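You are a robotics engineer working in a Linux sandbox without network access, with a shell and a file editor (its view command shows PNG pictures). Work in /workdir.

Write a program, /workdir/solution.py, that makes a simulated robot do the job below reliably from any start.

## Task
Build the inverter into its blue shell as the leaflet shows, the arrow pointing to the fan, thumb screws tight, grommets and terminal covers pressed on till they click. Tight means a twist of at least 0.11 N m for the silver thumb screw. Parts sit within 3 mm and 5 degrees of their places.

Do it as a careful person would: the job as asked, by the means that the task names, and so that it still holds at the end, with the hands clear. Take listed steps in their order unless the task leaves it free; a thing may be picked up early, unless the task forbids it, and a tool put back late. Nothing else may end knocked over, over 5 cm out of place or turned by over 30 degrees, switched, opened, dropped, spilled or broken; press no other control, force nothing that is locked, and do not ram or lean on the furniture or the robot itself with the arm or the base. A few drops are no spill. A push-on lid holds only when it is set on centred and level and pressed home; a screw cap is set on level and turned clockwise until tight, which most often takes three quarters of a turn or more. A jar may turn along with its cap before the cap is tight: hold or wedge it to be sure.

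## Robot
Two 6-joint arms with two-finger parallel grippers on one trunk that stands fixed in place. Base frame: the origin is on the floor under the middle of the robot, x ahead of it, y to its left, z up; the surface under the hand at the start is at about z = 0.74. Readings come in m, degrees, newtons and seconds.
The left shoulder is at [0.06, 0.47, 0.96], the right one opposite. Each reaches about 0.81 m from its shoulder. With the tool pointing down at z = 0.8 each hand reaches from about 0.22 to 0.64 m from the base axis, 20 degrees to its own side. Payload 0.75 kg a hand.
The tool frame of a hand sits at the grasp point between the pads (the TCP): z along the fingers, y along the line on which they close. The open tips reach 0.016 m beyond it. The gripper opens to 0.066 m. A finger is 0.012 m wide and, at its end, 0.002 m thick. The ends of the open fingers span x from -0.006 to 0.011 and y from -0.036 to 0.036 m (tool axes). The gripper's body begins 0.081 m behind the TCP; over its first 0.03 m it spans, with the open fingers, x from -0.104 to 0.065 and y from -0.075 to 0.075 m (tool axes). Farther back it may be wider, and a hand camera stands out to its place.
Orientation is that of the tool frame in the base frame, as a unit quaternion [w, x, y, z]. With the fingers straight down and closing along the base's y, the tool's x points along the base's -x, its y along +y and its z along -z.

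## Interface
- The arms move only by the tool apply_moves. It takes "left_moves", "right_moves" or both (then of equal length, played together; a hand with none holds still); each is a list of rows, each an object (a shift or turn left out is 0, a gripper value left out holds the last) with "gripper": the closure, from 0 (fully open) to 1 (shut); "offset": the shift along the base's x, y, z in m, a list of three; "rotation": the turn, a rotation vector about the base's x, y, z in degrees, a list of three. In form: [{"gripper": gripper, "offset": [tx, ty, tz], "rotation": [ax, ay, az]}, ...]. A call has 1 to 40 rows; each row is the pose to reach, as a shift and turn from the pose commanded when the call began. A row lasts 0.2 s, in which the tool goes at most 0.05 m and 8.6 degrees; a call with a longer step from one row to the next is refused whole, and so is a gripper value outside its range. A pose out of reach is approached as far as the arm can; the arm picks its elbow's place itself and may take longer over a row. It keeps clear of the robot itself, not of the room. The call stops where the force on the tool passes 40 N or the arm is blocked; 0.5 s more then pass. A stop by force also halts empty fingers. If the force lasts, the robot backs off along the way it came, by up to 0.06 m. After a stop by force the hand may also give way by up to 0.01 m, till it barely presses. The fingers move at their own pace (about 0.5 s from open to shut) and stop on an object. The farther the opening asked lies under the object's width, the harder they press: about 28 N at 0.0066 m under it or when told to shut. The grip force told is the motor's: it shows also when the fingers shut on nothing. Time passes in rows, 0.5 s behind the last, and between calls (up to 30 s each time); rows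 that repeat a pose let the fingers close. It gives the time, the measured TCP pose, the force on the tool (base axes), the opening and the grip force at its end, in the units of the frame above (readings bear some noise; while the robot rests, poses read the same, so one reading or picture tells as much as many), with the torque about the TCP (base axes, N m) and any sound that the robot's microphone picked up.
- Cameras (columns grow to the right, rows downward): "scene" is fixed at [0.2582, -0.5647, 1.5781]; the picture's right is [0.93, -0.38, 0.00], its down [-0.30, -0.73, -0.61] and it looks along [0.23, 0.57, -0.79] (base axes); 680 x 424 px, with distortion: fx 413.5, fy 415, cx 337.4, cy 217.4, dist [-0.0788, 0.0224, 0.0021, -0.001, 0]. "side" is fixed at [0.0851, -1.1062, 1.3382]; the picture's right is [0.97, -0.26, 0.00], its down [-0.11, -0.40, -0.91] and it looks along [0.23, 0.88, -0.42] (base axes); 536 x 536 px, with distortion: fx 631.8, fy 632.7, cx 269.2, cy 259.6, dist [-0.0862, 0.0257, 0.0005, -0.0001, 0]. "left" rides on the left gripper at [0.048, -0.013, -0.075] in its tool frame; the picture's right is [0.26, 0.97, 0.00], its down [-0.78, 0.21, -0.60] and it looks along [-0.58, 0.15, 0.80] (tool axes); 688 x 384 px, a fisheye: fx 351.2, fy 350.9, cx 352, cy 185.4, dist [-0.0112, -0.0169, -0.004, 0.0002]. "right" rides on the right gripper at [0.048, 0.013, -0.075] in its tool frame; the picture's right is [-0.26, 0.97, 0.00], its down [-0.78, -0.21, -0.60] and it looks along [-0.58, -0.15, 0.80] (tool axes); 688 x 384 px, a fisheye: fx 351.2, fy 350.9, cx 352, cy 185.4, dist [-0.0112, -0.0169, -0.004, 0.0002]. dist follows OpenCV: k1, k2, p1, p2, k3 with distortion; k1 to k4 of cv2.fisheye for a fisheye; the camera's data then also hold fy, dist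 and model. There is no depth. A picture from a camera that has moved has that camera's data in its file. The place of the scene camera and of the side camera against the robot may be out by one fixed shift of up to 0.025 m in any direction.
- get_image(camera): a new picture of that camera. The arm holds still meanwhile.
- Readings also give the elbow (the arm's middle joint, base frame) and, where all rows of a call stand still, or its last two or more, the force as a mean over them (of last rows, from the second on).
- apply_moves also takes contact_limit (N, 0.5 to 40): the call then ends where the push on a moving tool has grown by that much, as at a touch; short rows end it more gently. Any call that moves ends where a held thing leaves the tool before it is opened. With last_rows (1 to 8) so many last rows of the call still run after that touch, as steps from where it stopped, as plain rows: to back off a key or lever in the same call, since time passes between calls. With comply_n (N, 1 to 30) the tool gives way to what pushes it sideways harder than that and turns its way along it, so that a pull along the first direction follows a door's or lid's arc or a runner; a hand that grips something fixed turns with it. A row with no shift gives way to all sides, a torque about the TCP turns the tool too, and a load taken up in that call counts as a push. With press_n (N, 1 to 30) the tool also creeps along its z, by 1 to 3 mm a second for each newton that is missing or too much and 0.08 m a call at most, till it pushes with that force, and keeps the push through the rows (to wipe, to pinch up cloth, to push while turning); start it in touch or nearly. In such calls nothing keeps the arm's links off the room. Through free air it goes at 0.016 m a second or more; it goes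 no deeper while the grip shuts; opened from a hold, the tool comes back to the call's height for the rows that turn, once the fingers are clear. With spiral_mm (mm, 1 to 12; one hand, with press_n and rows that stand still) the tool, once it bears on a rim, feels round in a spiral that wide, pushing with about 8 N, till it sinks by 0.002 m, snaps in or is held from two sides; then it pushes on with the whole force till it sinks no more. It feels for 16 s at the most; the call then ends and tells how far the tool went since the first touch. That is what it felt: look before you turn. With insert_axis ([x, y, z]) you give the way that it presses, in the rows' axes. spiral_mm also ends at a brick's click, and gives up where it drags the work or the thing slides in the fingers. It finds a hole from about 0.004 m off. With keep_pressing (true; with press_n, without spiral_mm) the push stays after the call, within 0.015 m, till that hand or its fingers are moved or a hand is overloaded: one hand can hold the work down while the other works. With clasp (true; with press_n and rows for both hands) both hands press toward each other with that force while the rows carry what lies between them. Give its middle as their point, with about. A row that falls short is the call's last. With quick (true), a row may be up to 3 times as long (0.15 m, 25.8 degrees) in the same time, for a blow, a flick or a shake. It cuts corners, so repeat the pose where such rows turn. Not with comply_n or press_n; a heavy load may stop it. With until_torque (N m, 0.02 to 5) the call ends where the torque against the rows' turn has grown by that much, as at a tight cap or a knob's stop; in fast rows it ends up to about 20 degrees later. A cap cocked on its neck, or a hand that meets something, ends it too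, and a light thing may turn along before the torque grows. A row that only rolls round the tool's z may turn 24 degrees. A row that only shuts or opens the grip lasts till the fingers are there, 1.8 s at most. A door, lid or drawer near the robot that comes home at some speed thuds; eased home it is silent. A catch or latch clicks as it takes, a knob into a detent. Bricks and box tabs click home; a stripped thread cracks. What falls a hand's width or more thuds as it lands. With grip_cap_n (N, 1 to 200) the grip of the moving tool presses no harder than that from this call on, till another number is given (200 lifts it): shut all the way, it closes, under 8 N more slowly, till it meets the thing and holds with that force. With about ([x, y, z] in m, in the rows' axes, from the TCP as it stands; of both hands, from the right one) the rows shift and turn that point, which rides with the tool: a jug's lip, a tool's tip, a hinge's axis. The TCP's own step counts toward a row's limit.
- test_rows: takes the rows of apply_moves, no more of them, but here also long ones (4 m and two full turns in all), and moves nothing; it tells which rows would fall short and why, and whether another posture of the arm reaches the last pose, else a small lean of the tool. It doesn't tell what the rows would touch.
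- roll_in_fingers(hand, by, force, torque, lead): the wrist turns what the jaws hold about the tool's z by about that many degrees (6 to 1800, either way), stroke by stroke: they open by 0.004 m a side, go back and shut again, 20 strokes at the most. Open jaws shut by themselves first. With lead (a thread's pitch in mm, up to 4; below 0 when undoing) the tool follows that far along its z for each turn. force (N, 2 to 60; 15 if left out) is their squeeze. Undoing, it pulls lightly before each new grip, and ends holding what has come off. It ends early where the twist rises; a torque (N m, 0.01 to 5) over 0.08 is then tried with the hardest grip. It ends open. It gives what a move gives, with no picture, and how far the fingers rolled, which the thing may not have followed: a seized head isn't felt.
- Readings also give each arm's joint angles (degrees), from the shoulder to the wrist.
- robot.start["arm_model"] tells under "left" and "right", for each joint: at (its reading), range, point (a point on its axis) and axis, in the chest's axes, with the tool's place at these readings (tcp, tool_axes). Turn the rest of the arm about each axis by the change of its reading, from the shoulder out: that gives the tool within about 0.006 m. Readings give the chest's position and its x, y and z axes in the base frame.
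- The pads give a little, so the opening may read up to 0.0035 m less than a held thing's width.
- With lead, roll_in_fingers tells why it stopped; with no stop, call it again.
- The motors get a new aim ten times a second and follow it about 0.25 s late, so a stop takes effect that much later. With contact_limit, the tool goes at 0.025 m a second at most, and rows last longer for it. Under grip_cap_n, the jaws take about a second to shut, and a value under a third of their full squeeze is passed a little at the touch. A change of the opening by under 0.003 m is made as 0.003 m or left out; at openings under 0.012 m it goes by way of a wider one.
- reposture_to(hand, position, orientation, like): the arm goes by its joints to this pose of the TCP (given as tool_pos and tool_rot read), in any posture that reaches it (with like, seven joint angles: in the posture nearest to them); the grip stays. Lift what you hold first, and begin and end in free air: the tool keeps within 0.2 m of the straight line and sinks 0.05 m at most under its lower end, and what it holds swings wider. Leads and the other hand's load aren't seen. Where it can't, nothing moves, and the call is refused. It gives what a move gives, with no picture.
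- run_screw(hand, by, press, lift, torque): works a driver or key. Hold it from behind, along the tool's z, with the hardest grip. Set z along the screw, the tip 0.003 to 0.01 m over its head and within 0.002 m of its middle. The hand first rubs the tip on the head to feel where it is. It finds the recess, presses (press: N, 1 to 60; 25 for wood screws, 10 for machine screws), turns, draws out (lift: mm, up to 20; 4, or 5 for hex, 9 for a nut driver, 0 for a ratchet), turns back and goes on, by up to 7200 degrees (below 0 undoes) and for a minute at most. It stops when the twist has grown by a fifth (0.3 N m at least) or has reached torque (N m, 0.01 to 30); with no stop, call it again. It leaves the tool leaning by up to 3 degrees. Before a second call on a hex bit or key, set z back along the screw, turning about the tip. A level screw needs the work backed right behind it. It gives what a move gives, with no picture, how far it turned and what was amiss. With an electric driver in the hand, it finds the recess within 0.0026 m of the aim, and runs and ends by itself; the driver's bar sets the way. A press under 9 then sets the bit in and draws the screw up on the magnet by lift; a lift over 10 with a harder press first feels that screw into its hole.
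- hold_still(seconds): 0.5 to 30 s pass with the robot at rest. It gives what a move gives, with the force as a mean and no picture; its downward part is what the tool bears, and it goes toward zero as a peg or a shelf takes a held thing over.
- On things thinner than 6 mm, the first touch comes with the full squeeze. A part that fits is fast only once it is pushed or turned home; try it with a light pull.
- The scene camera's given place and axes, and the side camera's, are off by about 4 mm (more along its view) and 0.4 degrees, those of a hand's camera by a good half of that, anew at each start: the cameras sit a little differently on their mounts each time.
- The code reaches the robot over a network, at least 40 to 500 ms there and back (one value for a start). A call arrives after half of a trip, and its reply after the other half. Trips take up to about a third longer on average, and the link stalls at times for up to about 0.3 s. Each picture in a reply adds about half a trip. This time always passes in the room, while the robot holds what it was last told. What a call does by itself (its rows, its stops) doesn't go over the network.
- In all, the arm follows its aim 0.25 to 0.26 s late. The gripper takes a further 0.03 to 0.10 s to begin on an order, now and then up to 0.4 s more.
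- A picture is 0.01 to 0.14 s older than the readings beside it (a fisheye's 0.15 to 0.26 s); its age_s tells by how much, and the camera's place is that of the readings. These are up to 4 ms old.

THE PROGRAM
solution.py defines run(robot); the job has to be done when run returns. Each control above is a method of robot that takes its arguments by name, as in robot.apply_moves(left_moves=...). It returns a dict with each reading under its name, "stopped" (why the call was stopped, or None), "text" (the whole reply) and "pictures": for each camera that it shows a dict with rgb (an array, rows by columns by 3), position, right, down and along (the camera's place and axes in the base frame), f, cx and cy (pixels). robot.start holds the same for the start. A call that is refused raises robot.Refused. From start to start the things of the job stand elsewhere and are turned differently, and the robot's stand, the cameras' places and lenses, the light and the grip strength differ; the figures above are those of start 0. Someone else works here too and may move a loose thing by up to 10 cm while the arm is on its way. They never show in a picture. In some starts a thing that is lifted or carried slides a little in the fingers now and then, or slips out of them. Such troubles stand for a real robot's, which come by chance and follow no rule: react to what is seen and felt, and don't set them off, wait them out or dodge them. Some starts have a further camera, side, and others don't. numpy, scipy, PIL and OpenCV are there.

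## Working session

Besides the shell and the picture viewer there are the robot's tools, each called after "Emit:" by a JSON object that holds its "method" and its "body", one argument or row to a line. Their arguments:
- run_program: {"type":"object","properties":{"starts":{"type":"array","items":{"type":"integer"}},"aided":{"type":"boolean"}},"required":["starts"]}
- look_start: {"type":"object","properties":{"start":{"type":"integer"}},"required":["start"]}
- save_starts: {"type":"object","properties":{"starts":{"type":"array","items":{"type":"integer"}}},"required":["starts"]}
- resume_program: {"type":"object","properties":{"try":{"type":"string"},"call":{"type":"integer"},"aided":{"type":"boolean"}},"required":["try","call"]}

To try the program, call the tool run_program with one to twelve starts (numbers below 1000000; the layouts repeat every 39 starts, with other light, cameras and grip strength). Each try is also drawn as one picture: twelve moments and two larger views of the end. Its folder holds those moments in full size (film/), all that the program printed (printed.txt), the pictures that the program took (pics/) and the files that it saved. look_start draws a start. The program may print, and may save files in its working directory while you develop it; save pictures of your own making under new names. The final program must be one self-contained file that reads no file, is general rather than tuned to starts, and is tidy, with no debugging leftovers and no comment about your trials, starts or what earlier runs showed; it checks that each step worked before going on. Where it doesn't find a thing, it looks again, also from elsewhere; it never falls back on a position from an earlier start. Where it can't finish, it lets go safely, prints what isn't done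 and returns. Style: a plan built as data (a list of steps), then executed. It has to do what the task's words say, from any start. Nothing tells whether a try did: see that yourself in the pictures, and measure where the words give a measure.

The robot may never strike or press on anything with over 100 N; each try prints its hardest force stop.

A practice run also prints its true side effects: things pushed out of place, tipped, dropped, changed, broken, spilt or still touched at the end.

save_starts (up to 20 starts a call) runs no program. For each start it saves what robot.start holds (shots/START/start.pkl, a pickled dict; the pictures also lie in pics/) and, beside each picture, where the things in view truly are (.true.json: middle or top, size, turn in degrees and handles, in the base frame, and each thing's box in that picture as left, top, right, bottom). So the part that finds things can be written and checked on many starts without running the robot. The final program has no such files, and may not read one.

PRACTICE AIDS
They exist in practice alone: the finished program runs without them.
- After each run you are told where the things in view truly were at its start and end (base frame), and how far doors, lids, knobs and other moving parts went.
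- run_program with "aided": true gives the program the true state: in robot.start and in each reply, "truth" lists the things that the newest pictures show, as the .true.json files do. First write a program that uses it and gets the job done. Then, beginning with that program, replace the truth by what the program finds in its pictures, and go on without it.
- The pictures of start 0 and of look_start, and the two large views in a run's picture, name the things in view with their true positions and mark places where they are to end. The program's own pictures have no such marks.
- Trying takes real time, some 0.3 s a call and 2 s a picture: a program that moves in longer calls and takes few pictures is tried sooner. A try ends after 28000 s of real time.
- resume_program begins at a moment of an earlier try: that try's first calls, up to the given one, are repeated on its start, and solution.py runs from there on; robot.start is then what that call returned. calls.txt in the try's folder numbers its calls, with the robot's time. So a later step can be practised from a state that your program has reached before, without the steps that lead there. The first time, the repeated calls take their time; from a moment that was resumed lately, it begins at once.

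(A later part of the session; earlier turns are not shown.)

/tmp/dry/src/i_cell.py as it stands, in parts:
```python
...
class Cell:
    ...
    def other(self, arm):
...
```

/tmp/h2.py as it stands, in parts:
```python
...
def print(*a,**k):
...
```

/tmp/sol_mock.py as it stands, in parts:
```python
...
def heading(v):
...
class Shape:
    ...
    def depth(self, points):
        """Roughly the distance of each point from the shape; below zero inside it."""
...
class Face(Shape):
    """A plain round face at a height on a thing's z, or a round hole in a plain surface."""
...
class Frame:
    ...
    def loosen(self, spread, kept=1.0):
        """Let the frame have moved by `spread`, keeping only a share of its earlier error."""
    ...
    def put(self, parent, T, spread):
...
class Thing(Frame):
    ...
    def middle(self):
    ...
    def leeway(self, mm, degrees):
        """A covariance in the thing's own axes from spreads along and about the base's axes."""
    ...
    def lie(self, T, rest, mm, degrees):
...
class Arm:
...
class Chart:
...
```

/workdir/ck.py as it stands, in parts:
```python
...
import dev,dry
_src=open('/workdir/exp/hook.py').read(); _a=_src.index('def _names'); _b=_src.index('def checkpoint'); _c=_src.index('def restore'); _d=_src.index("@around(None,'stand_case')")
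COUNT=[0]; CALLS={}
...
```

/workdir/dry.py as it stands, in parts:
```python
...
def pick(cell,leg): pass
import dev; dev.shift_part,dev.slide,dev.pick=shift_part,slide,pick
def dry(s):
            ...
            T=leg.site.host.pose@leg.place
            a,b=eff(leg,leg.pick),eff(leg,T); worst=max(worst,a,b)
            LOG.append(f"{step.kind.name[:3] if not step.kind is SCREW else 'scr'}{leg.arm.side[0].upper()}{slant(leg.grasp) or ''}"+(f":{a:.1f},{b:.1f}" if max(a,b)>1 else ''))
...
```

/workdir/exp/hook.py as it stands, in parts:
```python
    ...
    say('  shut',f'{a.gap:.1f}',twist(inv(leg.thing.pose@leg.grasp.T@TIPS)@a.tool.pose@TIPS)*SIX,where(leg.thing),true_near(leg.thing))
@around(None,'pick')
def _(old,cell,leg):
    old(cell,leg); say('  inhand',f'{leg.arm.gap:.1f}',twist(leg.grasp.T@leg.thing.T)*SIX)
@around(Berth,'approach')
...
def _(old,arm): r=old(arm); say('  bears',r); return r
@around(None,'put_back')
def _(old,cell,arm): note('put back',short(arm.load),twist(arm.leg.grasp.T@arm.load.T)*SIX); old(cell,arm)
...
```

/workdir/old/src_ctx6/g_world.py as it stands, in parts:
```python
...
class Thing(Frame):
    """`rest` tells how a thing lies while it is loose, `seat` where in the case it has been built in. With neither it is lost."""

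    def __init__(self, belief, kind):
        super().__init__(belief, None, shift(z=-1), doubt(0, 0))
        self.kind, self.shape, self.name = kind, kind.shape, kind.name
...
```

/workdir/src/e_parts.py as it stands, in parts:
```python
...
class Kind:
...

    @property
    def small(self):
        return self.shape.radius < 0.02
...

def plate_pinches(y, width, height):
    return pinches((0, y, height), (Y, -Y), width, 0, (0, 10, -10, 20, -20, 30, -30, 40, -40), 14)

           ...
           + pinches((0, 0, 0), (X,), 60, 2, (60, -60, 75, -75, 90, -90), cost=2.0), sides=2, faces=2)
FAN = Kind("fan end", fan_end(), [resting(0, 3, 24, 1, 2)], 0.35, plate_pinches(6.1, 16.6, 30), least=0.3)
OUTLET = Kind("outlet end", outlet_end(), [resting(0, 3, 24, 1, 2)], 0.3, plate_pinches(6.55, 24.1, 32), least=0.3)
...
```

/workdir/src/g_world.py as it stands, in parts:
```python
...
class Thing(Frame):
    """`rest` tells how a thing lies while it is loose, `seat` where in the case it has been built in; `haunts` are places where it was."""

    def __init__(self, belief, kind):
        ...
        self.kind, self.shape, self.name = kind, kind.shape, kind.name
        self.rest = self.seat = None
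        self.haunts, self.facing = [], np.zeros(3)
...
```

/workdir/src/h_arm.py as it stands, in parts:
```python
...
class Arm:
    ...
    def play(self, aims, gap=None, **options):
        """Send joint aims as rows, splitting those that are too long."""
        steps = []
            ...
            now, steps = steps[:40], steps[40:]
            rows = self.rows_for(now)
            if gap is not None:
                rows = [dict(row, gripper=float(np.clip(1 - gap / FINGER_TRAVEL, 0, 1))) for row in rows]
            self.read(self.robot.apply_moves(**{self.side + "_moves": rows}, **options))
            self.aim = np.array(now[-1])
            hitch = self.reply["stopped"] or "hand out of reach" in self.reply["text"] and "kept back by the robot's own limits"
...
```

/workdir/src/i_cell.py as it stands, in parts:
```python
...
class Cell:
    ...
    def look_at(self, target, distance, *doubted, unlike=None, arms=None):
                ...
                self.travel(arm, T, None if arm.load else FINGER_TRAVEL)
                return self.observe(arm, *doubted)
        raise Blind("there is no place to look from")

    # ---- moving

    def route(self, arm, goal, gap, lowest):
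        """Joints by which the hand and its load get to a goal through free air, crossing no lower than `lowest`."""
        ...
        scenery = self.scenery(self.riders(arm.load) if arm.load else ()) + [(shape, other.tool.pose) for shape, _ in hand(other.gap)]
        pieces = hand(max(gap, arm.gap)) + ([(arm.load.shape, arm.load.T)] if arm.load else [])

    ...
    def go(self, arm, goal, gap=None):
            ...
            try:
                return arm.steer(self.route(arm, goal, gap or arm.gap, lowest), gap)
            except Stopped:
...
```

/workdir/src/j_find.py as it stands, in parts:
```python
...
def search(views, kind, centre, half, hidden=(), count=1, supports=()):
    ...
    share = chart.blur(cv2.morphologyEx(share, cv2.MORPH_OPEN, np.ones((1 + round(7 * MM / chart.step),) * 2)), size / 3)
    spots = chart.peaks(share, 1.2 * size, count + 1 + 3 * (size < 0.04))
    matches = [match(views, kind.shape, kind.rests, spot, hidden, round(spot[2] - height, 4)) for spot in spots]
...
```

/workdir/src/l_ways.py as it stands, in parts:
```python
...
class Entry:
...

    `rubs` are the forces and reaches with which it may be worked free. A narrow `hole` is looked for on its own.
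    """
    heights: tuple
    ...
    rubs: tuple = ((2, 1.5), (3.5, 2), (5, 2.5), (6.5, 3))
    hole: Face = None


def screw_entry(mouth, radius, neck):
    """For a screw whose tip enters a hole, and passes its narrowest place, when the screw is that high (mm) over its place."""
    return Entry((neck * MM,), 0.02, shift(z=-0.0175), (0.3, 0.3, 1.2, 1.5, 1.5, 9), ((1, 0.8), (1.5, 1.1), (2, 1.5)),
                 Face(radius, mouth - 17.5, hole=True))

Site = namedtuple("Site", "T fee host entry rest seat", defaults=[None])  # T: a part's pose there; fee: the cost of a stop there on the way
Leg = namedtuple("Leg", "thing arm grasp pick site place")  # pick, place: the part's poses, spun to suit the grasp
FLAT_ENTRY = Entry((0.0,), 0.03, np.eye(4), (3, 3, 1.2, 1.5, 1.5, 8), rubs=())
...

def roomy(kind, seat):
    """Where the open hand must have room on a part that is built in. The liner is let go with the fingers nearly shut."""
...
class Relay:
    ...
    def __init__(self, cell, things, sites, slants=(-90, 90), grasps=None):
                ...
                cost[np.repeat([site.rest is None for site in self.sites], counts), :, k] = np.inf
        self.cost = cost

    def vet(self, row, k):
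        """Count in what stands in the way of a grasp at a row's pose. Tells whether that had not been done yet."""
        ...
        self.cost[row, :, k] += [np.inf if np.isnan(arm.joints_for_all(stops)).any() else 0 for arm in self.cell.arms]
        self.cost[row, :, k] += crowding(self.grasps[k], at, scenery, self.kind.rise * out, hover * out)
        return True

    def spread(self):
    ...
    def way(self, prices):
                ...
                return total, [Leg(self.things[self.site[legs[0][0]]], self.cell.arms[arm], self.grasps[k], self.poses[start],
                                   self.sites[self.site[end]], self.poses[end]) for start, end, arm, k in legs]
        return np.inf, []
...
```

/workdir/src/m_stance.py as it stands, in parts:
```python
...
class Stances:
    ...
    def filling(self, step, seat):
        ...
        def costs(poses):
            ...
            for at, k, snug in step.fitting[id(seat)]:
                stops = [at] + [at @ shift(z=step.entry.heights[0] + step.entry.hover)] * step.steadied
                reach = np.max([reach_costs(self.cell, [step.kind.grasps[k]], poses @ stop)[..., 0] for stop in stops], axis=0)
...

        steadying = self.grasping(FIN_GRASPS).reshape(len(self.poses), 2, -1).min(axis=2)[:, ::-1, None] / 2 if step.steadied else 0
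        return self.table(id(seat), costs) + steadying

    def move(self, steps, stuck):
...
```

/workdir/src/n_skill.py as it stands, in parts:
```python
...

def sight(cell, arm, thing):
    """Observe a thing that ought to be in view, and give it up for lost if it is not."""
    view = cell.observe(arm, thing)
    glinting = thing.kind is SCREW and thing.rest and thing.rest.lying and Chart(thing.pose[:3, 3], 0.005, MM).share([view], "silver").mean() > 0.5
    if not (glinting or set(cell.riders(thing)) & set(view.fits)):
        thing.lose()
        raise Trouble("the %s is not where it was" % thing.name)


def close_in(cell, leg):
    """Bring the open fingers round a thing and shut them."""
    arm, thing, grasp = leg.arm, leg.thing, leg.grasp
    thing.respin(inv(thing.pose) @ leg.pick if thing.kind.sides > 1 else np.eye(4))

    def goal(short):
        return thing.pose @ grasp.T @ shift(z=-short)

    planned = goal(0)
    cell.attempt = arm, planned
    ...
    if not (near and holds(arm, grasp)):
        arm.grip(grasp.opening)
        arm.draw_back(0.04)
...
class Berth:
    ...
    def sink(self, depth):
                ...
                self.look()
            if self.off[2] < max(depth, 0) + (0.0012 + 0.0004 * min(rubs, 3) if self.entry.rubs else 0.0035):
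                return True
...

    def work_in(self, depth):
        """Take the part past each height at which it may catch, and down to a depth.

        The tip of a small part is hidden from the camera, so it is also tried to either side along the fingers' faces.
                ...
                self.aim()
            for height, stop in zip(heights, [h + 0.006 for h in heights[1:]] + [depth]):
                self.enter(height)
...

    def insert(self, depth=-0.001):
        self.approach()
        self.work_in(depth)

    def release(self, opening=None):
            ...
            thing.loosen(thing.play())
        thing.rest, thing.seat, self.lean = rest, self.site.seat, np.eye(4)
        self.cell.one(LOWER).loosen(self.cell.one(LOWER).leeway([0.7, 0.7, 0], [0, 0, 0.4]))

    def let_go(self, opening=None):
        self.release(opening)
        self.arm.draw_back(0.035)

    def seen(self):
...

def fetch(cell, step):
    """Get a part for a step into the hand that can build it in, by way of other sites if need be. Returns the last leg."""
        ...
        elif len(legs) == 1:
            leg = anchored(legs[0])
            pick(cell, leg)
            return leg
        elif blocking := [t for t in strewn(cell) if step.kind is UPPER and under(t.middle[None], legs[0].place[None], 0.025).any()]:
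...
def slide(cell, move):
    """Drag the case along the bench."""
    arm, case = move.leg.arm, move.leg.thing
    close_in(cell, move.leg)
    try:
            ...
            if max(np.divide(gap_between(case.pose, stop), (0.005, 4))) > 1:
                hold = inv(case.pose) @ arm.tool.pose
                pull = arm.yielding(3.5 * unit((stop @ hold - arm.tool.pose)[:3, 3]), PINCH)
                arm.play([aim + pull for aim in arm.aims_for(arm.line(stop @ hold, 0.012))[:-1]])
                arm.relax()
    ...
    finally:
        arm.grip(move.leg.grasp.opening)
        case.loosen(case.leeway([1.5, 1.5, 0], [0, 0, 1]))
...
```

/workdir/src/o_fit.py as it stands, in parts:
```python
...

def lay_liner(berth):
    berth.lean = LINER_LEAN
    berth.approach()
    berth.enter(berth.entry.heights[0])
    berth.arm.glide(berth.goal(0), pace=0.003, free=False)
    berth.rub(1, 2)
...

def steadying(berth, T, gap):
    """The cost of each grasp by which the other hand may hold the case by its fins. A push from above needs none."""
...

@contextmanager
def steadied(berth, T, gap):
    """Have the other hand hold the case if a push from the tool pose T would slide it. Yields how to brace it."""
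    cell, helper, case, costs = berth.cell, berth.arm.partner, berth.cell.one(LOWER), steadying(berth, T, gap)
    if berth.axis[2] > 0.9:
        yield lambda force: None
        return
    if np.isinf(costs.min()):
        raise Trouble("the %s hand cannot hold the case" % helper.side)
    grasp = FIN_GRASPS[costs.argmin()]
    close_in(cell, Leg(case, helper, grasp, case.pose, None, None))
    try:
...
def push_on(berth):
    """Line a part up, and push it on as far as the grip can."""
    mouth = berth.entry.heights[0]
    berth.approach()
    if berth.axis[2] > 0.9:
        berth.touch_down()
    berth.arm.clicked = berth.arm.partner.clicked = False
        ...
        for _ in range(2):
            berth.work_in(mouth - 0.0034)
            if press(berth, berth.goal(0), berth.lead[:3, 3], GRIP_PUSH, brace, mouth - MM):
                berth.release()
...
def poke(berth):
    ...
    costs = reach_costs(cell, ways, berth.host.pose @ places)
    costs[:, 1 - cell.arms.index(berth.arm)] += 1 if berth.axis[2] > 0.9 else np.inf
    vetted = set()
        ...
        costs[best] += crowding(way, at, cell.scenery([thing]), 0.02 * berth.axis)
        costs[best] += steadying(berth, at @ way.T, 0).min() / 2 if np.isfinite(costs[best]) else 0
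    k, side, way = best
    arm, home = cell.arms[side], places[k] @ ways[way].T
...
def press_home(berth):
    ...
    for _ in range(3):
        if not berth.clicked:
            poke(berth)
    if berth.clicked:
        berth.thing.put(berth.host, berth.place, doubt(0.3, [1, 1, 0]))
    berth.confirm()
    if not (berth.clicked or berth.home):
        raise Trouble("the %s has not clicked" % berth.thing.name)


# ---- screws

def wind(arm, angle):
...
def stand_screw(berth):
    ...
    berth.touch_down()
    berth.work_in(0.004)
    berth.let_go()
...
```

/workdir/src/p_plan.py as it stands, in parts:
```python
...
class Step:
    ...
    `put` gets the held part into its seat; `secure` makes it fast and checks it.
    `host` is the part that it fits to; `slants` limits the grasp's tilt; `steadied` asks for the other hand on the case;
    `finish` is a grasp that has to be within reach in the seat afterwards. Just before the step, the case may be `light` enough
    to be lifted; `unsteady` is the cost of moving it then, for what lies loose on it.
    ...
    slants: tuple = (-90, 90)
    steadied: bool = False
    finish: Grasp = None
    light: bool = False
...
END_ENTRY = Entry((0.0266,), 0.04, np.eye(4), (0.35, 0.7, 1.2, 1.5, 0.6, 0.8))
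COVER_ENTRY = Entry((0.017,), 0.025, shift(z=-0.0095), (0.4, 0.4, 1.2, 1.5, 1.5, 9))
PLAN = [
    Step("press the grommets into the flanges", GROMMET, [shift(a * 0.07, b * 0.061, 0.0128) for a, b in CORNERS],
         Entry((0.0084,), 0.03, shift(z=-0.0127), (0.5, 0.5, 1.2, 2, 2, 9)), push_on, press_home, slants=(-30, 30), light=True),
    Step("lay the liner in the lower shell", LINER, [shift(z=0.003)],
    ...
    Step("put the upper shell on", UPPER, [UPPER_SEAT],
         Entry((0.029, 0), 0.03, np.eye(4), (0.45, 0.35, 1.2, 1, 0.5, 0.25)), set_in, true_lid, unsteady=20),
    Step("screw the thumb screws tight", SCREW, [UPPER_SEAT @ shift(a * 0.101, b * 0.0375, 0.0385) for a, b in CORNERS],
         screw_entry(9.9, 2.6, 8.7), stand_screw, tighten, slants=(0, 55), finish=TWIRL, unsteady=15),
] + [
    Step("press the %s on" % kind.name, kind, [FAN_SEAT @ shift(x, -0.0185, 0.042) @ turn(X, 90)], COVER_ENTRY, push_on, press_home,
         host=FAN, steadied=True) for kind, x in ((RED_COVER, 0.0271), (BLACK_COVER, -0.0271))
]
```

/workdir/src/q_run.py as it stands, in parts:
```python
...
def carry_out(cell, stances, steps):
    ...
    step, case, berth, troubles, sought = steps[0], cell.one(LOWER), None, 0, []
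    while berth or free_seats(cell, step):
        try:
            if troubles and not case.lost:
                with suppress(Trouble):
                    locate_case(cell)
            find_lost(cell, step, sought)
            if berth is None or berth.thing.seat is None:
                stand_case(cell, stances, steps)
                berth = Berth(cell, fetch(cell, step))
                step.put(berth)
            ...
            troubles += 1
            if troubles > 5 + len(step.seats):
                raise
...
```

```bash
cd /workdir && cp -r src old/src_ctx14 && cat > /tmp/e1.py <<'E'
from ed import *
# A
sub('h_arm','''        """Send joint aims as rows, splitting those that are too long."""''','''        """Send joint aims as rows, splitting those that are too long. The fingers close at once, and open only on arrival."""''')
sub('h_arm','''            rows = self.rows_for(now)
            if gap is not None:
                rows = [dict(row, gripper=float(np.clip(1 - gap / FINGER_TRAVEL, 0, 1))) for row in rows]
''','''            rows = self.rows_for(now)
            if gap is not None and (gap < self.gap or not steps):
                for row in rows if gap < self.gap else rows[-5:]:
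                    row["gripper"] = float(np.clip(1 - gap / FINGER_TRAVEL, 0, 1))
''')
sub('i_cell','def route(self, arm, goal, gap, lowest):','def route(self, arm, goal, lowest):')
sub('i_cell','pieces = hand(max(gap, arm.gap)) +','pieces = hand(arm.gap) +')
sub('i_cell','self.route(arm, goal, gap or arm.gap, lowest)','self.route(arm, goal, lowest)')
# D
sub('i_cell','''                return self.observe(arm, *doubted)
        raise Blind(''','''                return self.observe(arm, *doubted)
        if distance < 0.23:
            return self.look_at(target, distance + 0.04, *doubted, unlike=unlike, arms=arms)
        raise Blind(''')
# B, H: entries
sub('l_ways','''    `rubs` are the forces and reaches with which it may be worked free. A narrow `hole` is looked for on its own.
    """''','''    It goes in freely to the height `depth`. `rubs` are the forces and reaches with which it may be worked free; after each, it may stop
    higher by `give`. A narrow `hole` is looked for on its own. For a `level` push, the other hand has to hold the case.
    """''')
sub('l_ways','''    hole: Face = None


def screw_entry(mouth, radius, neck):''','''    hole: Face = None
    depth: float = -0.001
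    give: float = 0.0004
    level: bool = False


def screw_entry(mouth, radius, neck, **more):''')
sub('l_ways','Face(radius, mouth - 17.5, hole=True))','Face(radius, mouth - 17.5, hole=True), **more)')
sub('l_ways','''Leg = namedtuple("Leg", "thing arm grasp pick site place")  # pick, place: the part's poses, spun to suit the grasp''',
'''Leg = namedtuple("Leg", "thing arm grasp pick site place opener", defaults=[None])  # pick, place: the part's poses, spun to suit the grasp''')
sub('l_ways','''def roomy(kind, seat):''','''def steadying(cell, arm, T, gap):
    """The cost and the grasp by which the other hand best holds the case by its fins while an arm's tool is at T."""
    at, best = cell.one(LOWER).pose, (np.inf, None)
    scenery = cell.scenery() + [(shape, T) for shape, _ in hand(gap)]
    costs = reach_costs(cell, FIN_GRASPS, at)[cell.arms.index(arm.partner)]
    for k in np.argsort(costs):
        if costs[k] < min(best[0], NEVER) and (cost := costs[k] + crowding(FIN_GRASPS[k], at, scenery)) < best[0]:
            best = cost, FIN_GRASPS[k]
    return best


def thrusting(cell, poses):
    """What it costs each arm to push along the level z of each of many poses. It does that most gently by turning its waist."""
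    ways = [unit(np.cross(Z, poses[..., :3, 3] - arm.chain.shoulder)) for arm in cell.arms]
    return np.stack([(np.maximum(0, 0.8 - abs((way * poses[..., :3, 2]).sum(axis=-1))) / 0.25) ** 2 for way in ways], axis=-1)


def roomy(kind, seat):''')
sub('l_ways','''        self.cost = cost

    def vet''','''        self.cost, self.openers = cost, {}
        if self.kind in (FAN, OUTLET):
            self.allow_retilt()

    def allow_retilt(self):
        """An end may be taken with another tilt, the `opener`, than that with which it is put in."""
        for k in range(len(self.grasps)):
            self.vet(0, k)
        taking = self.cost[0].copy()
        for side, (k, grasp) in itertools.product((0, 1), enumerate(self.grasps)):
            costs = taking[side] + [3 + abs(slant(g) - slant(grasp)) / 50 if g.T[1, 1] * grasp.T[1, 1] > 0 else np.inf for g in self.grasps]
            if costs.min() < taking[side, k]:
                self.cost[0, side, k], self.openers[side, k] = costs.min(), self.grasps[costs.argmin()]

    def vet''')
sub('l_ways','''        self.cost[row, :, k] += crowding(self.grasps[k], at, scenery, self.kind.rise * out, hover * out)
        return True
''','''        crowded = crowding(self.grasps[k], at, scenery, self.kind.rise * out, hover * out)
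        if np.isinf(crowded) and site.host is None and self.kind is PAD and site.rest:
            crowded = 6 + crowding(self.grasps[k], shift(z=site.rest.rise * MM) @ at, scenery, self.kind.rise * out)
        self.cost[row, :, k] += crowded
        for side in np.flatnonzero(np.isfinite(self.cost[row, :, k])) if site.entry and site.entry.level else ():
            held = steadying(self.cell, self.cell.arms[side], tool, self.grasps[k].opening)[0]
            self.cost[row, side, k] += held / 2 + thrusting(self.cell, at)[side]
        return True
''')
sub('l_ways','''                                   self.sites[self.site[end]], self.poses[end]) for start, end, arm, k in legs]''',
'''                                   self.sites[self.site[end]], self.poses[end], self.openers.get((arm, k))) for start, end, arm, k in legs]''')
sub('m_stance','step.entry.hover)] * step.steadied','step.entry.hover)] * step.entry.level')
sub('m_stance','''        steadying = self.grasping(FIN_GRASPS).reshape(len(self.poses), 2, -1).min(axis=2)[:, ::-1, None] / 2 if step.steadied else 0
        return self.table(id(seat), costs) + steadying
''','''        if not step.entry.level:
            return self.table(id(seat), costs)
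        holding = self.grasping(FIN_GRASPS).reshape(len(self.poses), 2, -1).min(axis=2)[:, ::-1]
        return self.table(id(seat), costs) + (holding / 2 + thrusting(self.cell, self.poses @ seat))[..., None]
''')
# skills
sub('n_skill','''        return thing.pose @ grasp.T @ shift(z=-short)

    planned = goal(0)''','''        return shift(z=0.0016 * perched) @ thing.pose @ grasp.T @ shift(z=-short)

    planned = goal(0)''')
sub('n_skill','''    """Bring the open fingers round a thing and shut them."""
    arm, thing, grasp = leg.arm, leg.thing, leg.grasp
''','''    """Bring the open fingers round a thing and shut them. On the pad, they must stay above the heat sink."""
    arm, thing, grasp = leg.arm, leg.thing, leg.grasp
    perched = thing.kind is PAD and thing.middle[2] > TABLE + 0.04
''')
sub('n_skill','''    close_in(cell, leg)
    arm, thing, held = leg.arm, leg.thing, grasped(leg)
''','''    close_in(cell, leg)
    lift(cell, leg)


def lift(cell, leg):
    arm, thing, held = leg.arm, leg.thing, grasped(leg)
''')
sub('n_skill','(0.0012 + 0.0004 * min(rubs, 3) if','(0.0012 + self.entry.give * min(rubs, 3) if')
sub('n_skill','''    def work_in(self, depth):
        """Take the part past each height at which it may catch, and down to a depth.
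''','''    def work_in(self):
        """Take the part past each height at which it may catch, and down as far as it goes freely.
''')
sub('n_skill','for h in heights[1:]] + [depth]):','for h in heights[1:]] + [self.entry.depth]):')
sub('n_skill','''    def insert(self, depth=-0.001):
        self.approach()
        self.work_in(depth)
''','''    def insert(self):
        self.approach()
        self.work_in()
''')
sub('n_skill','''        thing.rest, thing.seat, self.lean = rest, self.site.seat, np.eye(4)
''','''        thing.rest, thing.seat, thing.berth, self.lean = rest, self.site.seat, self, np.eye(4)
''')
sub('g_world','self.rest = self.seat = None','self.rest = self.seat = self.berth = None')
sub('g_world','''    """`rest` tells how a thing lies while it is loose, `seat` where in the case it has been built in; `haunts` are places where it was."""''',
'''    """`rest` tells how a thing lies while it is loose, `seat` where in the case it has been built in.

    `berth` is where it was last let go; `haunts` are places where it was.
    """''')
sub('n_skill','''        self.release(opening)
        self.arm.draw_back(0.035)
''','''        self.release(opening)
        self.arm.draw_back(0.05 if self.thing.kind is LINER else 0.035)
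''')
sub('n_skill','''    @property
    def home(self):''','''    def seated(self):
        """Whether the part is in its seat. A small one that was given up for lost may have been found there again."""
        thing = self.thing
        if thing.kind.small and thing.rest and self.axis @ thing.pose[:3, 2] > 0.9 and norm(self.off[:3] * (1, 1, 0.25)) < 0.005:
            thing.put(self.host, self.place, thing.leeway([1, 1, 4], [2, 2, 0]))
            thing.rest, thing.seat = None, self.site.seat
        return thing.seat is not None

    @property
    def home(self):''')
sub('n_skill','''def fetch(cell, step):''','''def retilt(cell, leg):
    """Take an end with one tilt, and change that. It cannot stand alone, so it stands on the bench between the slack fingers."""
    arm, thing, grasps = leg.arm, leg.thing, [leg.opener, leg.grasp]
    scenery, poses = cell.scenery([thing]), level_poses(np.arange(0.3, 0.6, 0.025), np.arange(-0.4, 0.41, 0.025), range(0, 360, 15))
    poses = poses[Floor(scenery + cell.bounds).clearance(thing.shape, poses) > 0.02]
    costs = reach_costs(cell, grasps, poses)[:, cell.arms.index(arm)].sum(axis=1) + strides(poses, leg.pick) / 5
    roomy_ones = (poses[k] for k in np.argsort(costs)[:400] if costs[k] < NEVER and sum(crowding(g, poses[k], scenery) for g in grasps) < 0.5)
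    if (at := next(roomy_ones, None)) is None:
        raise NoWay("there is no room to stand the %s" % thing.name)
    first = leg._replace(grasp=leg.opener, site=Site(at, 0, cell.bench, FLAT_ENTRY, thing.rest), place=at)
    pick(cell, first)
    berth = Berth(cell, first)
    berth.insert()
    at = levelled(thing.pose)
    berth.release(leg.grasp.width + 4)
    thing.lie(at, thing.rest, 1, 1)
    arm.load, arm.busy = None, True
    for share in (0.5, 1):
        arm.glide(at @ blend(leg.opener.T @ TIPS, leg.grasp.T @ TIPS, share) @ inv(TIPS), pace=0.012, free=False)
    arm.settle(at @ leg.grasp.T @ TIPS, TIPS, (1.5, 1.5, 1.5, 2, 2, 2), tries=4)
    arm.grip(0)
    lift(cell, leg)


def fetch(cell, step):''')
sub('n_skill','''            leg = anchored(legs[0])
            pick(cell, leg)
            return leg''','''            leg = anchored(legs[0])
            (retilt if leg.opener else pick)(cell, leg)
            return leg''')
sub('n_skill','''                hold = inv(case.pose) @ arm.tool.pose
                pull = arm.yielding(3.5 * unit((stop @ hold - arm.tool.pose)[:3, 3]), PINCH)
''','''                hold = inv(levelled(case.pose)) @ levelled(arm.tool.pose @ inv(grasp.T)) @ grasp.T
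                pull = arm.yielding(3.5 * unit((stop @ hold - arm.tool.pose)[:3, 3] * (1, 1, 0)) - 1.5 * Z, PINCH)
''')
sub('n_skill','''    arm, case = move.leg.arm, move.leg.thing
''','''    arm, case, grasp = move.leg.arm, move.leg.thing, move.leg.grasp
''')
sub('n_skill','arm.grip(move.leg.grasp.opening)','arm.grip(grasp.opening)')
# push fits
cut('o_fit','def steadying(berth, T, gap):','    close_in(cell, Leg(case, helper','''@contextmanager
def steadied(berth, T, gap):
    """Have the other hand hold the case if a push from the tool pose T would slide it. Yields how to brace it."""
    cell, helper, case = berth.cell, berth.arm.partner, berth.cell.one(LOWER)
    if not berth.entry.level:
        yield lambda force: None
        return
    if (grasp := steadying(cell, berth.arm, T, gap)[1]) is None:
        raise NoWay("the %s hand cannot hold the case" % helper.side)
''')
sub('o_fit','''    mouth = berth.entry.heights[0]
    berth.approach()
    if berth.axis[2] > 0.9:
''','''    berth.approach()
    if not berth.entry.level:
''')
sub('o_fit','berth.work_in(mouth - 0.0034)','berth.work_in()')
sub('o_fit','GRIP_PUSH, brace, mouth - MM)','GRIP_PUSH, brace, berth.entry.depth + 0.0025)')
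sub('o_fit','+= 1 if berth.axis[2] > 0.9 else np.inf','+= np.inf if berth.entry.level else 1')
sub('o_fit','''        costs[best] += steadying(berth, at @ way.T, 0).min() / 2 if np.isfinite(costs[best]) else 0
''','''        if berth.entry.level and np.isfinite(costs[best]):
            costs[best] += steadying(cell, berth.arm, at @ way.T, 0)[0] / 2
''')
sub('o_fit','''        sight(cell, arm, thing)
        arm.glide(goal(0.006), pace=0.012)''','''        cell.observe(arm, thing)
        arm.glide(goal(0.006), pace=0.012)''')
sub('o_fit','''        if not berth.clicked:
            poke(berth)
    if berth.clicked:
        berth.thing.put(berth.host, berth.place, doubt(0.3, [1, 1, 0]))
    berth.confirm()
    if not (berth.clicked or berth.home):
        raise Trouble("the %s has not clicked" % berth.thing.name)
''','''        if not berth.clicked:
            berth.confirm()
            poke(berth)
    if berth.clicked:
        berth.thing.put(berth.host, berth.place, doubt(0.3, [1, 1, 0]))
        berth.cell.observe(berth.arm)
    else:
        berth.confirm()
        if not berth.home:
            raise Trouble("the %s has not clicked" % berth.thing.name)
''')
sub('o_fit','berth.work_in(0.004)','berth.work_in()')
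sub('p_plan','''`slants` limits the grasp's tilt; `steadied` asks for the other hand on the case;
''','''`slants` limits the grasp's tilt; it `hides` a part that may have strayed meanwhile;
''')
sub('p_plan','    steadied: bool = False\n','    hides: Kind = None\n')
sub('p_plan','''Entry((0.017,), 0.025, shift(z=-0.0095), (0.4, 0.4, 1.2, 1.5, 1.5, 9))''','''Entry((0.0155,), 0.025, shift(z=-0.0095), (0.4, 0.4, 1.2, 1.5, 1.5, 9), depth=0.008, level=True)''')
sub('p_plan','''(0.5, 0.5, 1.2, 2, 2, 9)), push_on, press_home, slants=(-30, 30), light=True),''','''(0.5, 0.5, 1.2, 2, 2, 9), depth=0.005), push_on, press_home,
         slants=(-30, 30), light=True),''')
sub('p_plan','screw_entry(9.9, 2.6, 8.7)','screw_entry(9.9, 2.6, 8.7, depth=0.004, give=0)')
sub('p_plan','set_in, true_lid, unsteady=20','set_in, true_lid, hides=PAD, unsteady=20')
sub('p_plan','''COVER_ENTRY, push_on, press_home,
         host=FAN, steadied=True) for kind''','''COVER_ENTRY, push_on, press_home,
         host=FAN) for kind''')
sub('q_run','''    while berth or free_seats(cell, step):
        try:''','''    while berth or free_seats(cell, step):
        if step.hides and loose(cell, step.hides):
            carry_out(cell, stances, [other for other in PLAN if other.kind is step.hides] + steps)
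        try:''')
sub('q_run','''            if berth is None or berth.thing.seat is None:
                stand_case(cell, stances, steps)
''','''            if not (berth and berth.seated()):
                stand_case(cell, stances, steps)
                for thing in cell.all(step.hides):
                    cell.look_at(thing.middle, 0.17, thing)
                    check_fit(thing.berth)
''')
sub('q_run','if troubles > 5 + len(step.seats):','if troubles > 8 + 2 * len(step.seats):')
sub('e_parts','''def plate_pinches(y, width, height):
    return pinches((0, y, height), (Y, -Y), width, 0, (0, 10, -10, 20, -20, 30, -30, 40, -40), 14)''','''def plate_pinches(y, width, height):
    return [g for tilt in range(-40, 41, 10) for g in pinches((0, y, height), (Y, -Y), width, 0, (tilt,), 14, (tilt / 40) ** 4)]''')
E
PYTHONPATH=$PYTHONPATH:. python /tmp/e1.py; cat ed.py; grep -n "class Trouble" -A12 src/a_geom.py; grep -n "def blend" -A6 src/a_geom.py; grep -n "def unit" -A3 src/a_geom.py; cat exp/skip.txt; cat st2.py
```

```text
def sub(f,a,b,n=1):
    f='/workdir/src/'+f+'.py' if '/' not in f and '.' not in f else f
    s=open(f).read(); assert a in s,(f,a); assert n!=1 or s.count(a)==1,(f,a,s.count(a)); open(f,'w').write(s.replace(a,b))
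def cut(f,a,b,new):
    f='/workdir/src/'+f+'.py' if '/' not in f and '.' not in f else f
    s=open(f).read(); i=s.index(a); j=s.index(b,i+1) if b else len(s); open(f,'w').write(s[:i]+new+s[j:])
21:class Trouble(Exception):
22-    """Something went otherwise than planned."""
23-
24-
25-class Blind(Trouble):
26-    """No camera can get to see a spot."""
27-
28-
29-class NoWay(Trouble):
30-    """The hands cannot get a part to its seat while the case stands as it does."""
31-
32-
33-class Stopped(Trouble):
113:def blend(A, B, t):
114-    """The pose a fraction t of the way from A to B."""
115-    return A @ untwist(t * twist(inv(A) @ B))
116-
117-
118-def adjoint(T):
119-    """Turns a twist in a frame into the same twist as seen from where that frame has the pose T."""
78:def unit(v):
79-    return v / (np.linalg.norm(v, axis=-1, keepdims=True) + 1e-12)
80-
81-
{}
"""cell + views as they were at an observation: cell,views=at_obs('044_start62',[320,321])"""
from ck import *
def at_obs(run,ns):
    V=[ob(run,n) for n in ns]; cks=sorted(glob.glob(f'/workdir/runs/{run}/ck*.pkl'))
    f=[c for c in cks if pickle.load(open(c,'rb'))['time']<=V[-1].time][-1]; cell=load_ck(run,int(f[-8:-4]))
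    for t,(n,T) in zip(cell.things,V[-1].things):
        if T[2,3]<0: t.lose()
        elif t.parent is None: t.T=T
        else: t.T=inv(t.parent.pose)@T
    for v in V:
        a=cell.arms[v.side=='right']; v.arm=a; v.fingers=fingers(round(v.gap*2)/2); v.frame=Frame(cell.belief,None,v.T,doubt(1.5,.5))
    return cell,V
```

```bash
cd /workdir && cat > /tmp/e2.py <<'E'
from ed import *
cut('n_skill','    at = levelled(thing.pose)\n    berth.release(','def fetch(','''    at = levelled(thing.pose)
    berth.release(leg.grasp.width + 4)
    try:
        thing.lie(at, thing.rest, 1, 1)
        arm.glide(at @ leg.grasp.T, pace=0.012, free=False)
        arm.settle(at @ leg.grasp.T @ TIPS, TIPS, (1.5, 1.5, 1.5, 2, 2, 2), tries=4)
    finally:
        arm.grip(0)
        lift(cell, leg)


''')
sub('q_run','''                    cell.look_at(thing.middle, 0.17, thing)
                    check_fit(thing.berth)
''','''                    review(cell, thing)
''')
sub('o_fit','''def lay_liner(berth):''','''def review(cell, thing):
    """Check once more on a part that lies loose in its seat."""
    thing.loosen(thing.leeway([3, 3, 0], [0, 0, 4]))
    thing.berth.arm = cell.look_at(thing.middle, 0.17, thing).arm
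    check_fit(thing.berth)


def lay_liner(berth):''')
sub('exp/hook.py','''@around(None,'put_back')''','''@around(None,'review')
def _(old,cell,thing):
    if thing.berth: note('review',short(thing)); old(cell,thing)
@around(None,'retilt')
def _(old,cell,leg): note('retilt',slant(leg.opener),'->',slant(leg.grasp)); old(cell,leg)
@around(None,'put_back')''')
sub('exp/hook.py',"@around(None,'pick')\ndef _(old,cell,leg):\n    old(cell,leg); say('  inhand'","@around(None,'lift')\ndef _(old,cell,leg):\n    old(cell,leg); say('  inhand'")
sub('dry.py',"import dev; dev.shift_part","def retilt(cell,leg):\n    real=dev.pick; got=[]\n    def stop(c,l): got.append(l); raise StopIteration\n    dev.pick=stop\n    try: RT(cell,leg)\n    except StopIteration: LOG.append(f'(rt{slant(leg.opener)} {eff(got[0],leg.pick):.1f},{eff(got[0],got[0].place):.1f},{eff(leg,got[0].place):.1f})'); leg=leg\n    finally: dev.pick=real\nimport dev; RT=dev.retilt; dev.retilt=retilt; dev.shift_part")
sub('dry.py',"a,b=eff(leg,leg.pick),eff(leg,T)","a,b=eff(leg._replace(grasp=leg.opener or leg.grasp),leg.pick),eff(leg,T)")
E
PYTHONPATH=$PYTHONPATH:. python /tmp/e2.py; python build.py exp/hook.py; cat dev.py | head -20; (./dr.sh 4 6 10 13 17 25 26 29 36 37 19 21 > v/dr1.txt 2>&1 &) ; grep -n -B3 -A3 -E " o(157|161|166) " runs/044_start60/log.txt | cut -c1-200; python see.py 044_start60 157 161 166 162
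```

```text
3343 lines
import os; os.environ["OMP_NUM_THREADS"]=os.environ["OPENBLAS_NUM_THREADS"]="1"
import pickle,glob,json,os,sys,time
for _f in sorted(glob.glob('/workdir/src/*.py')): exec(compile(open(_f).read(),_f,'exec'))
from mont import montage
np.set_printoptions(linewidth=200,precision=2,suppress=True)
def load(run,name='log'): return pickle.load(open(glob.glob(f'/workdir/runs/{run}*/{name}.pkl')[0],'rb'))
def overlay(view,items,scale=2,crop=None,gamma=0.75):
    im=(255*(view.rgb[:,:,::-1]/255.)**gamma).astype(np.uint8)
    im=cv2.resize(im,None,fx=scale,fy=scale,interpolation=cv2.INTER_CUBIC)
    cols=[(0,0,255),(0,255,0),(255,0,255),(0,255,255),(255,255,0)]
    for k,(shape,T) in enumerate(items):
        Tc=inv(view.T)@T
        idx=shape.outline(inv(Tc)[:3,3]); P=apply(Tc,shape.samples[idx,:3]); uv=view.pixels(P[P[:,2]>.01])
        for u,v in (uv+.5)*scale-.5:
            if -5<u<1e4 and -5<v<1e4: cv2.circle(im,(int(round(u)),int(round(v))),0 if scale<2.5 else 1,cols[k%5],-1)
    if crop is not None:
        x0,y0,x1,y1=[int(c*scale) for c in crop]; im=im[y0:y1,x0:x1]
    return np.ascontiguousarray(im)
def crop_at(v,p,half=50,scale=3,items=()):
    u,w=np.clip(v.project(np.array(p)).astype(int),half,v.size-half)
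433-  slid low[448.  56. 770.] y-141 t0 true[455.  58. 769.] y-141.0 t0
434-CHECKPOINT 575 1061.6
435-== t=1062 c=575 cpu=124 take out[ 461. -176.  771.] y-0 t0 right tilt 10 w 24.1 q [32.2 47.7 68.2  8.6 72.5 32.6]
436: o157 r low:0.98/3.0 rack:0.43/2.2 | out:0.02(320) red:0.02(93) blk:0.02(91)
437-   TROUBLE ('the outlet end is not where it was',) @ sight < close_in < pick < fetch < carry_out
438- o158 l low:0.79/1.0 strip:0.65/0.8 board:0.38/1.1 rack:0.84/0.7 scr3:0.49/0.7 gro0:0.74/1.1 gro1:0.80/1.2 gro2:0.89/0.9 gro3:0.93/1.0 | up:0.26(171) pad:0.00(150)
439-  located low[448.  56. 770.] y-141 t0 -> low[448.  56. 770.] y-141 t0 true[455.  58. 769.] y-141.0 t0
--
450-== t=1095 c=586 cpu=128 plan
451-CHECKPOINT 586 1095.3
452-== t=1095 c=586 cpu=129 take out[ 464. -170.  774.] y-0 t3 right tilt 0 w 24.1 q [  35.7   42.9   76.1    1.9   63.5 -141.6]
453: o161 r low:0.83/4.5 up:0.61/1.9 board:0.27/4.5 gro0:0.77/3.7 | out:0.07(328) rack:0.33(88) pad:0.34(70)
454-   TROUBLE ('the outlet end is not where it was',) @ sight < close_in < pick < fetch < carry_out
455- o162 l low:0.79/1.8 strip:0.66/0.8 board:0.37/1.7 rack:0.83/0.9 scr3:0.54/0.5 gro0:0.82/1.7 gro1:0.83/1.8 gro2:0.90/1.8 gro3:0.92/1.8 | up:0.27(171) pad:0.00(150)
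456-  located low[450.  57. 770.] y-141 t0 -> low[448.  57. 770.] y-141 t0 true[455.  58. 769.] y-141.0 t0
--
468-CHECKPOINT 596 1128.9
469-== t=1129 c=596 cpu=135 take out[ 463. -176.  771.] y-0 t3 right tilt -10 w 24.1 q [37.6 38.9 85.2 -7.1 51.4 46. ]
470- o165 r out:0.74/1.5 low:0.90/5.6 | rack:0.19(77) red:0.00(93) blk:0.03(69) gro1:0.11(75)
471: o166 r out:0.61/0.3 low:0.87/1.8 | rack:0.18(61) red:0.00(93) blk:0.00(58)
472- s n=1 left=0.62 [ 0.6  0.3 -0.4  0.3 -0.2  0.2]
473-  shut 23.8 [ 0.5  0.2 -0.3  0.3 -0.2  0.2] out[ 464. -176.  771.] y-0 t4 true[ 470. -170.  770.] y0.0 t87
474- o167 r out:0.72/1.5 low:0.94/0.4 | rack:0.32(50) red:0.00(93) blk:0.00(22)
```

View /workdir/v/see.png

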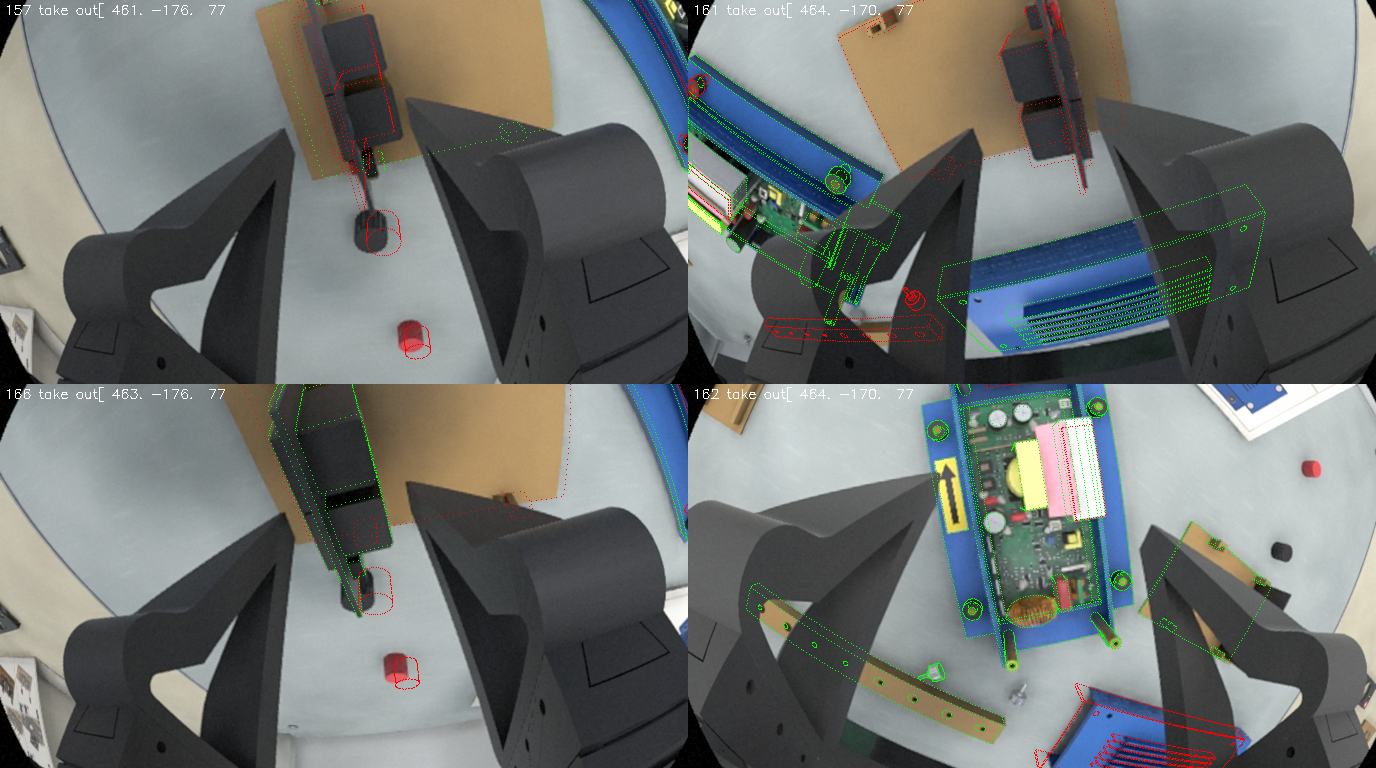

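```bash
cd /workdir && cat > /tmp/e3.py <<'E'
from ed import *
sub('n_skill','''    view = cell.observe(arm, thing)
    glinting =''','''    view = cell.observe(arm, thing)
    if thing.rest and thing.kind is not LOWER and thing not in view.fits:
        as_it_lies = thing.rest._replace(T=pose((0, 0, thing.pose[2, 3] - TABLE), thing.pose[:3, :3]), turns=1)
        found = match([view], thing.shape, [as_it_lies], thing.middle)
        if found and found.score > thing.kind.sure:
            thing.lie(found.T, thing.rest, 3, 4)
            cell.measure_in(view, [thing], [thing])
    glinting =''')
E
PYTHONPATH=$PYTHONPATH:. python /tmp/e3.py; cat > /tmp/t1.py <<'E'
from st2 import *
for n in (157,161):
    cell,V=at_obs('044_start60',[n]); v=V[0]; t=cell.one(OUTLET); p0=t.middle
    r=t.rest._replace(T=pose((0,0,t.pose[2,3]-TABLE),t.pose[:3,:3]),turns=1)
    f=match([v],t.shape,[r],t.middle); t.lie(f.T,t.rest,3,4); print(n,f.score,(t.middle-p0)*1e3)
    cell.measure_in(v,[t],[t]); print([(k.name,x.cover) for k,x in v.fits.items()],[(k.name,x.cover) for k,x in v.missed.items()],(t.middle-p0)*1e3)
E
PYTHONPATH=$PYTHONPATH:. python /tmp/t1.py; grep -h -E "search (fan|outlet) end" runs/044_*/log.txt | awk '{print $2,$4,$5}' | head -40 | paste - - ; grep -n -E "fan|outlet|out\[" runs/044_start68/log.txt | head -12 | cut -c1-250
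```

```text
157 0.7609209 [2.89 2.89 0.  ]
[('outlet end', 0.7125)] [] [3.31 3.   0.21]
161 0.6856406 [ 2.89 -2.89  0.  ]
[('outlet end', 0.5540540540540541)] [] [ 1.85 -1.6  -0.26]
fan 0.74/3969@0.567,-0.101 0.21/1304@0.567,-0.175	outlet 0.55/2601@0.567,-0.175 0.50/603@0.274,-0.315
fan 0.68/2422@0.615,-0.206 0.25/879@0.603,-0.264	outlet 0.56/1297@0.618,-0.277 
fan 0.82/2131@0.612,-0.201 	fan 0.77/4825@0.471,-0.251 0.44/1304@0.453,-0.323
outlet 0.57/2066@0.471,-0.327 	fan 0.70/3004@0.609,-0.209 0.27/955@0.597,-0.267
outlet 0.54/1292@0.612,-0.282 -0.42/-769@0.694,-0.425	fan 0.80/4947@0.462,-0.110 0.46/1579@0.461,-0.173
outlet 0.51/1823@0.462,-0.178 0.40/656@0.184,0.565	outlet 0.72/1207@0.464,-0.176 
outlet 0.83/1593@0.464,-0.183 	outlet 0.34/717@0.452,-0.149 
outlet 0.32/694@0.456,-0.157 	outlet 0.49/2205@0.452,-0.149 
outlet 0.48/2150@0.452,-0.149 	outlet 0.39/2461@0.452,-0.149 
outlet 0.38/2373@0.452,-0.149 	outlet 0.50/1019@0.451,-0.154 
outlet 0.50/1011@0.451,-0.154 	outlet 0.42/1523@0.455,-0.154 
outlet 0.42/1511@0.455,-0.151 	outlet 0.52/937@0.456,-0.160 
outlet 0.52/929@0.456,-0.160 	outlet 0.47/1630@0.459,-0.157 
outlet 0.47/1575@0.459,-0.157 	fan 0.79/3976@0.471,-0.254 0.25/1019@0.471,-0.323
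outlet 0.44/1778@0.471,-0.328 -0.55/-1825@0.642,-0.421	fan 0.78/4386@0.468,-0.257 0.25/1081@0.465,-0.329
outlet 0.44/1983@0.468,-0.331 -0.08/-178@0.263,-0.059	fan 0.36/2006@0.567,-0.162 0.05/232@0.384,0.480
outlet 0.36/1042@0.575,-0.089 0.11/497@0.387,0.474	fan 0.38/2024@0.567,-0.162 0.34/711@0.275,-0.306
fan 0.47/568@0.270,-0.317 	fan  
fan 0.48/861@0.270,-0.312 0.47/790@0.270,-0.260	fan  
fan 0.34/995@0.560,-0.152 	fan 0.33/987@0.560,-0.152 
26:  search fan end 0.36/2006@0.567,-0.162 0.05/232@0.384,0.480
27:  match fan end 0.36
28:  search outlet end 0.36/1042@0.575,-0.089 0.11/497@0.387,0.474
29:  match outlet end 0.36
50:  search fan end 0.38/2024@0.567,-0.162 0.34/711@0.275,-0.306
51:== t=99 c=48 cpu=23 inspect fan end [ 570.  -159.   770.5] 0.0
54:  -> fan lost true[570. -99. 771.] y180.0 t88
55:== t=111 c=53 cpu=24 inspect fan end [ 270.  -306.   770.5] 0.0
57:  match fan end 0.42
60:  match fan end 0.54
62:  -> fan[ 250. -332.  769.] y-89 t19 true[570. -99. 771.] y180.0 t88
83: o32 r  | fan:0.00(282)
```

```bash
cd /workdir && cat > /tmp/e4.py <<'E'
from ed import *
sub('j_find','''    spots = chart.peaks(share, 1.2 * size, count + 1 + 3 * (size < 0.04))''','''    crowded = kind in (FAN, OUTLET)
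    spots = chart.peaks(share, (0.5 if crowded else 1.2) * size, count + 1 + 3 * (crowded or size < 0.04))''')
sub('e_parts','FAN = Kind("fan end", fan_end(), [resting(0, 3, 24, 1, 2)], 0.35,','FAN = Kind("fan end", fan_end(), [resting(0, 3, 24, 1, 2)], 0.45,')
E
PYTHONPATH=$PYTHONPATH:. python /tmp/e4.py; cat > /tmp/t2.py <<'E'
from ck import *
for D in sorted(glob.glob('/workdir/runs/044_*')):
    run=D.split('/')[-1]; f=sorted(glob.glob(D+'/ck*.pkl'))[0]; cell=load_ck(run,int(f[-8:-4]))
    V=[ob(run,n) for n in range(1,19)]
    hid=[(t.shape,t.pose) for t in cell.things if t.kind in(LOWER,UPPER,LINER,BOARD)]+cell.bounds
    t0=time.time(); F=search(V,FAN,*WHOLE_BENCH,hid); O=search(V,OUTLET,*WHOLE_BENCH,hid+[(FAN.shape,F[0].T)])
    print(run,f'{time.time()-t0:.1f}s',*[' '.join(f'{m.score:.2f}/{m.gain*1e6:.0f}@{m.T[0,3]:.3f},{m.T[1,3]:.3f}/{heading(m.T[:3,0]):.0f}' for m in r[:2])+' |' for r in (F,O)])
E
PYTHONPATH=$PYTHONPATH:. python /tmp/t2.py; cat v/dr1.txt
```

```text
044_start43 2.6s 0.69/3474@0.564,-0.104/180 0.40/2136@0.553,-0.172/150 | 0.59/2949@0.566,-0.181/0 |
044_start49 3.7s 0.60/2056@0.621,-0.203/180 0.28/950@0.609,-0.264/135 | 0.59/1302@0.626,-0.279/0 |
044_start54 2.6s 0.76/4752@0.468,-0.254/180 0.44/1285@0.453,-0.326/180 | 0.60/2070@0.467,-0.327/0 |
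044_start56 2.6s 0.43/2050@0.621,-0.200/180 0.26/818@0.603,-0.261/135 | 0.58/1186@0.620,-0.276/0 |
044_start60 3.9s 0.82/4849@0.465,-0.107/180 0.38/1395@0.467,-0.170/165 | 0.47/1844@0.471,-0.172/0 |
044_start62 4.1s 0.75/4282@0.471,-0.254/180 0.26/1270@0.471,-0.323/180 | 0.48/2115@0.471,-0.327/0 |
044_start66 5.3s 0.73/4082@0.471,-0.248/180 0.24/1115@0.471,-0.317/180 | 0.44/2066@0.473,-0.321/0 |
044_start68 3.6s 0.36/2035@0.553,-0.169/150 0.40/1334@0.561,-0.107/180 | 0.35/1511@0.565,-0.102/-165 |
044_start70 4.6s 0.61/3141@0.516,-0.206/180 0.27/1611@0.513,-0.271/0 | 0.59/2752@0.514,-0.276/0 |
044_start73 4.3s 0.42/2435@0.564,-0.206/180 0.23/863@0.556,-0.275/-165 | 0.53/1477@0.565,-0.277/15 |
044_start75 2.4s 0.68/3861@0.522,-0.101/180 0.44/1795@0.506,-0.164/165 | 0.72/2904@0.527,-0.171/0 |
044_start76 2.3s 0.77/5065@0.570,-0.050/180 0.31/1345@0.555,-0.111/135 | 0.59/1902@0.568,-0.126/0 |
```

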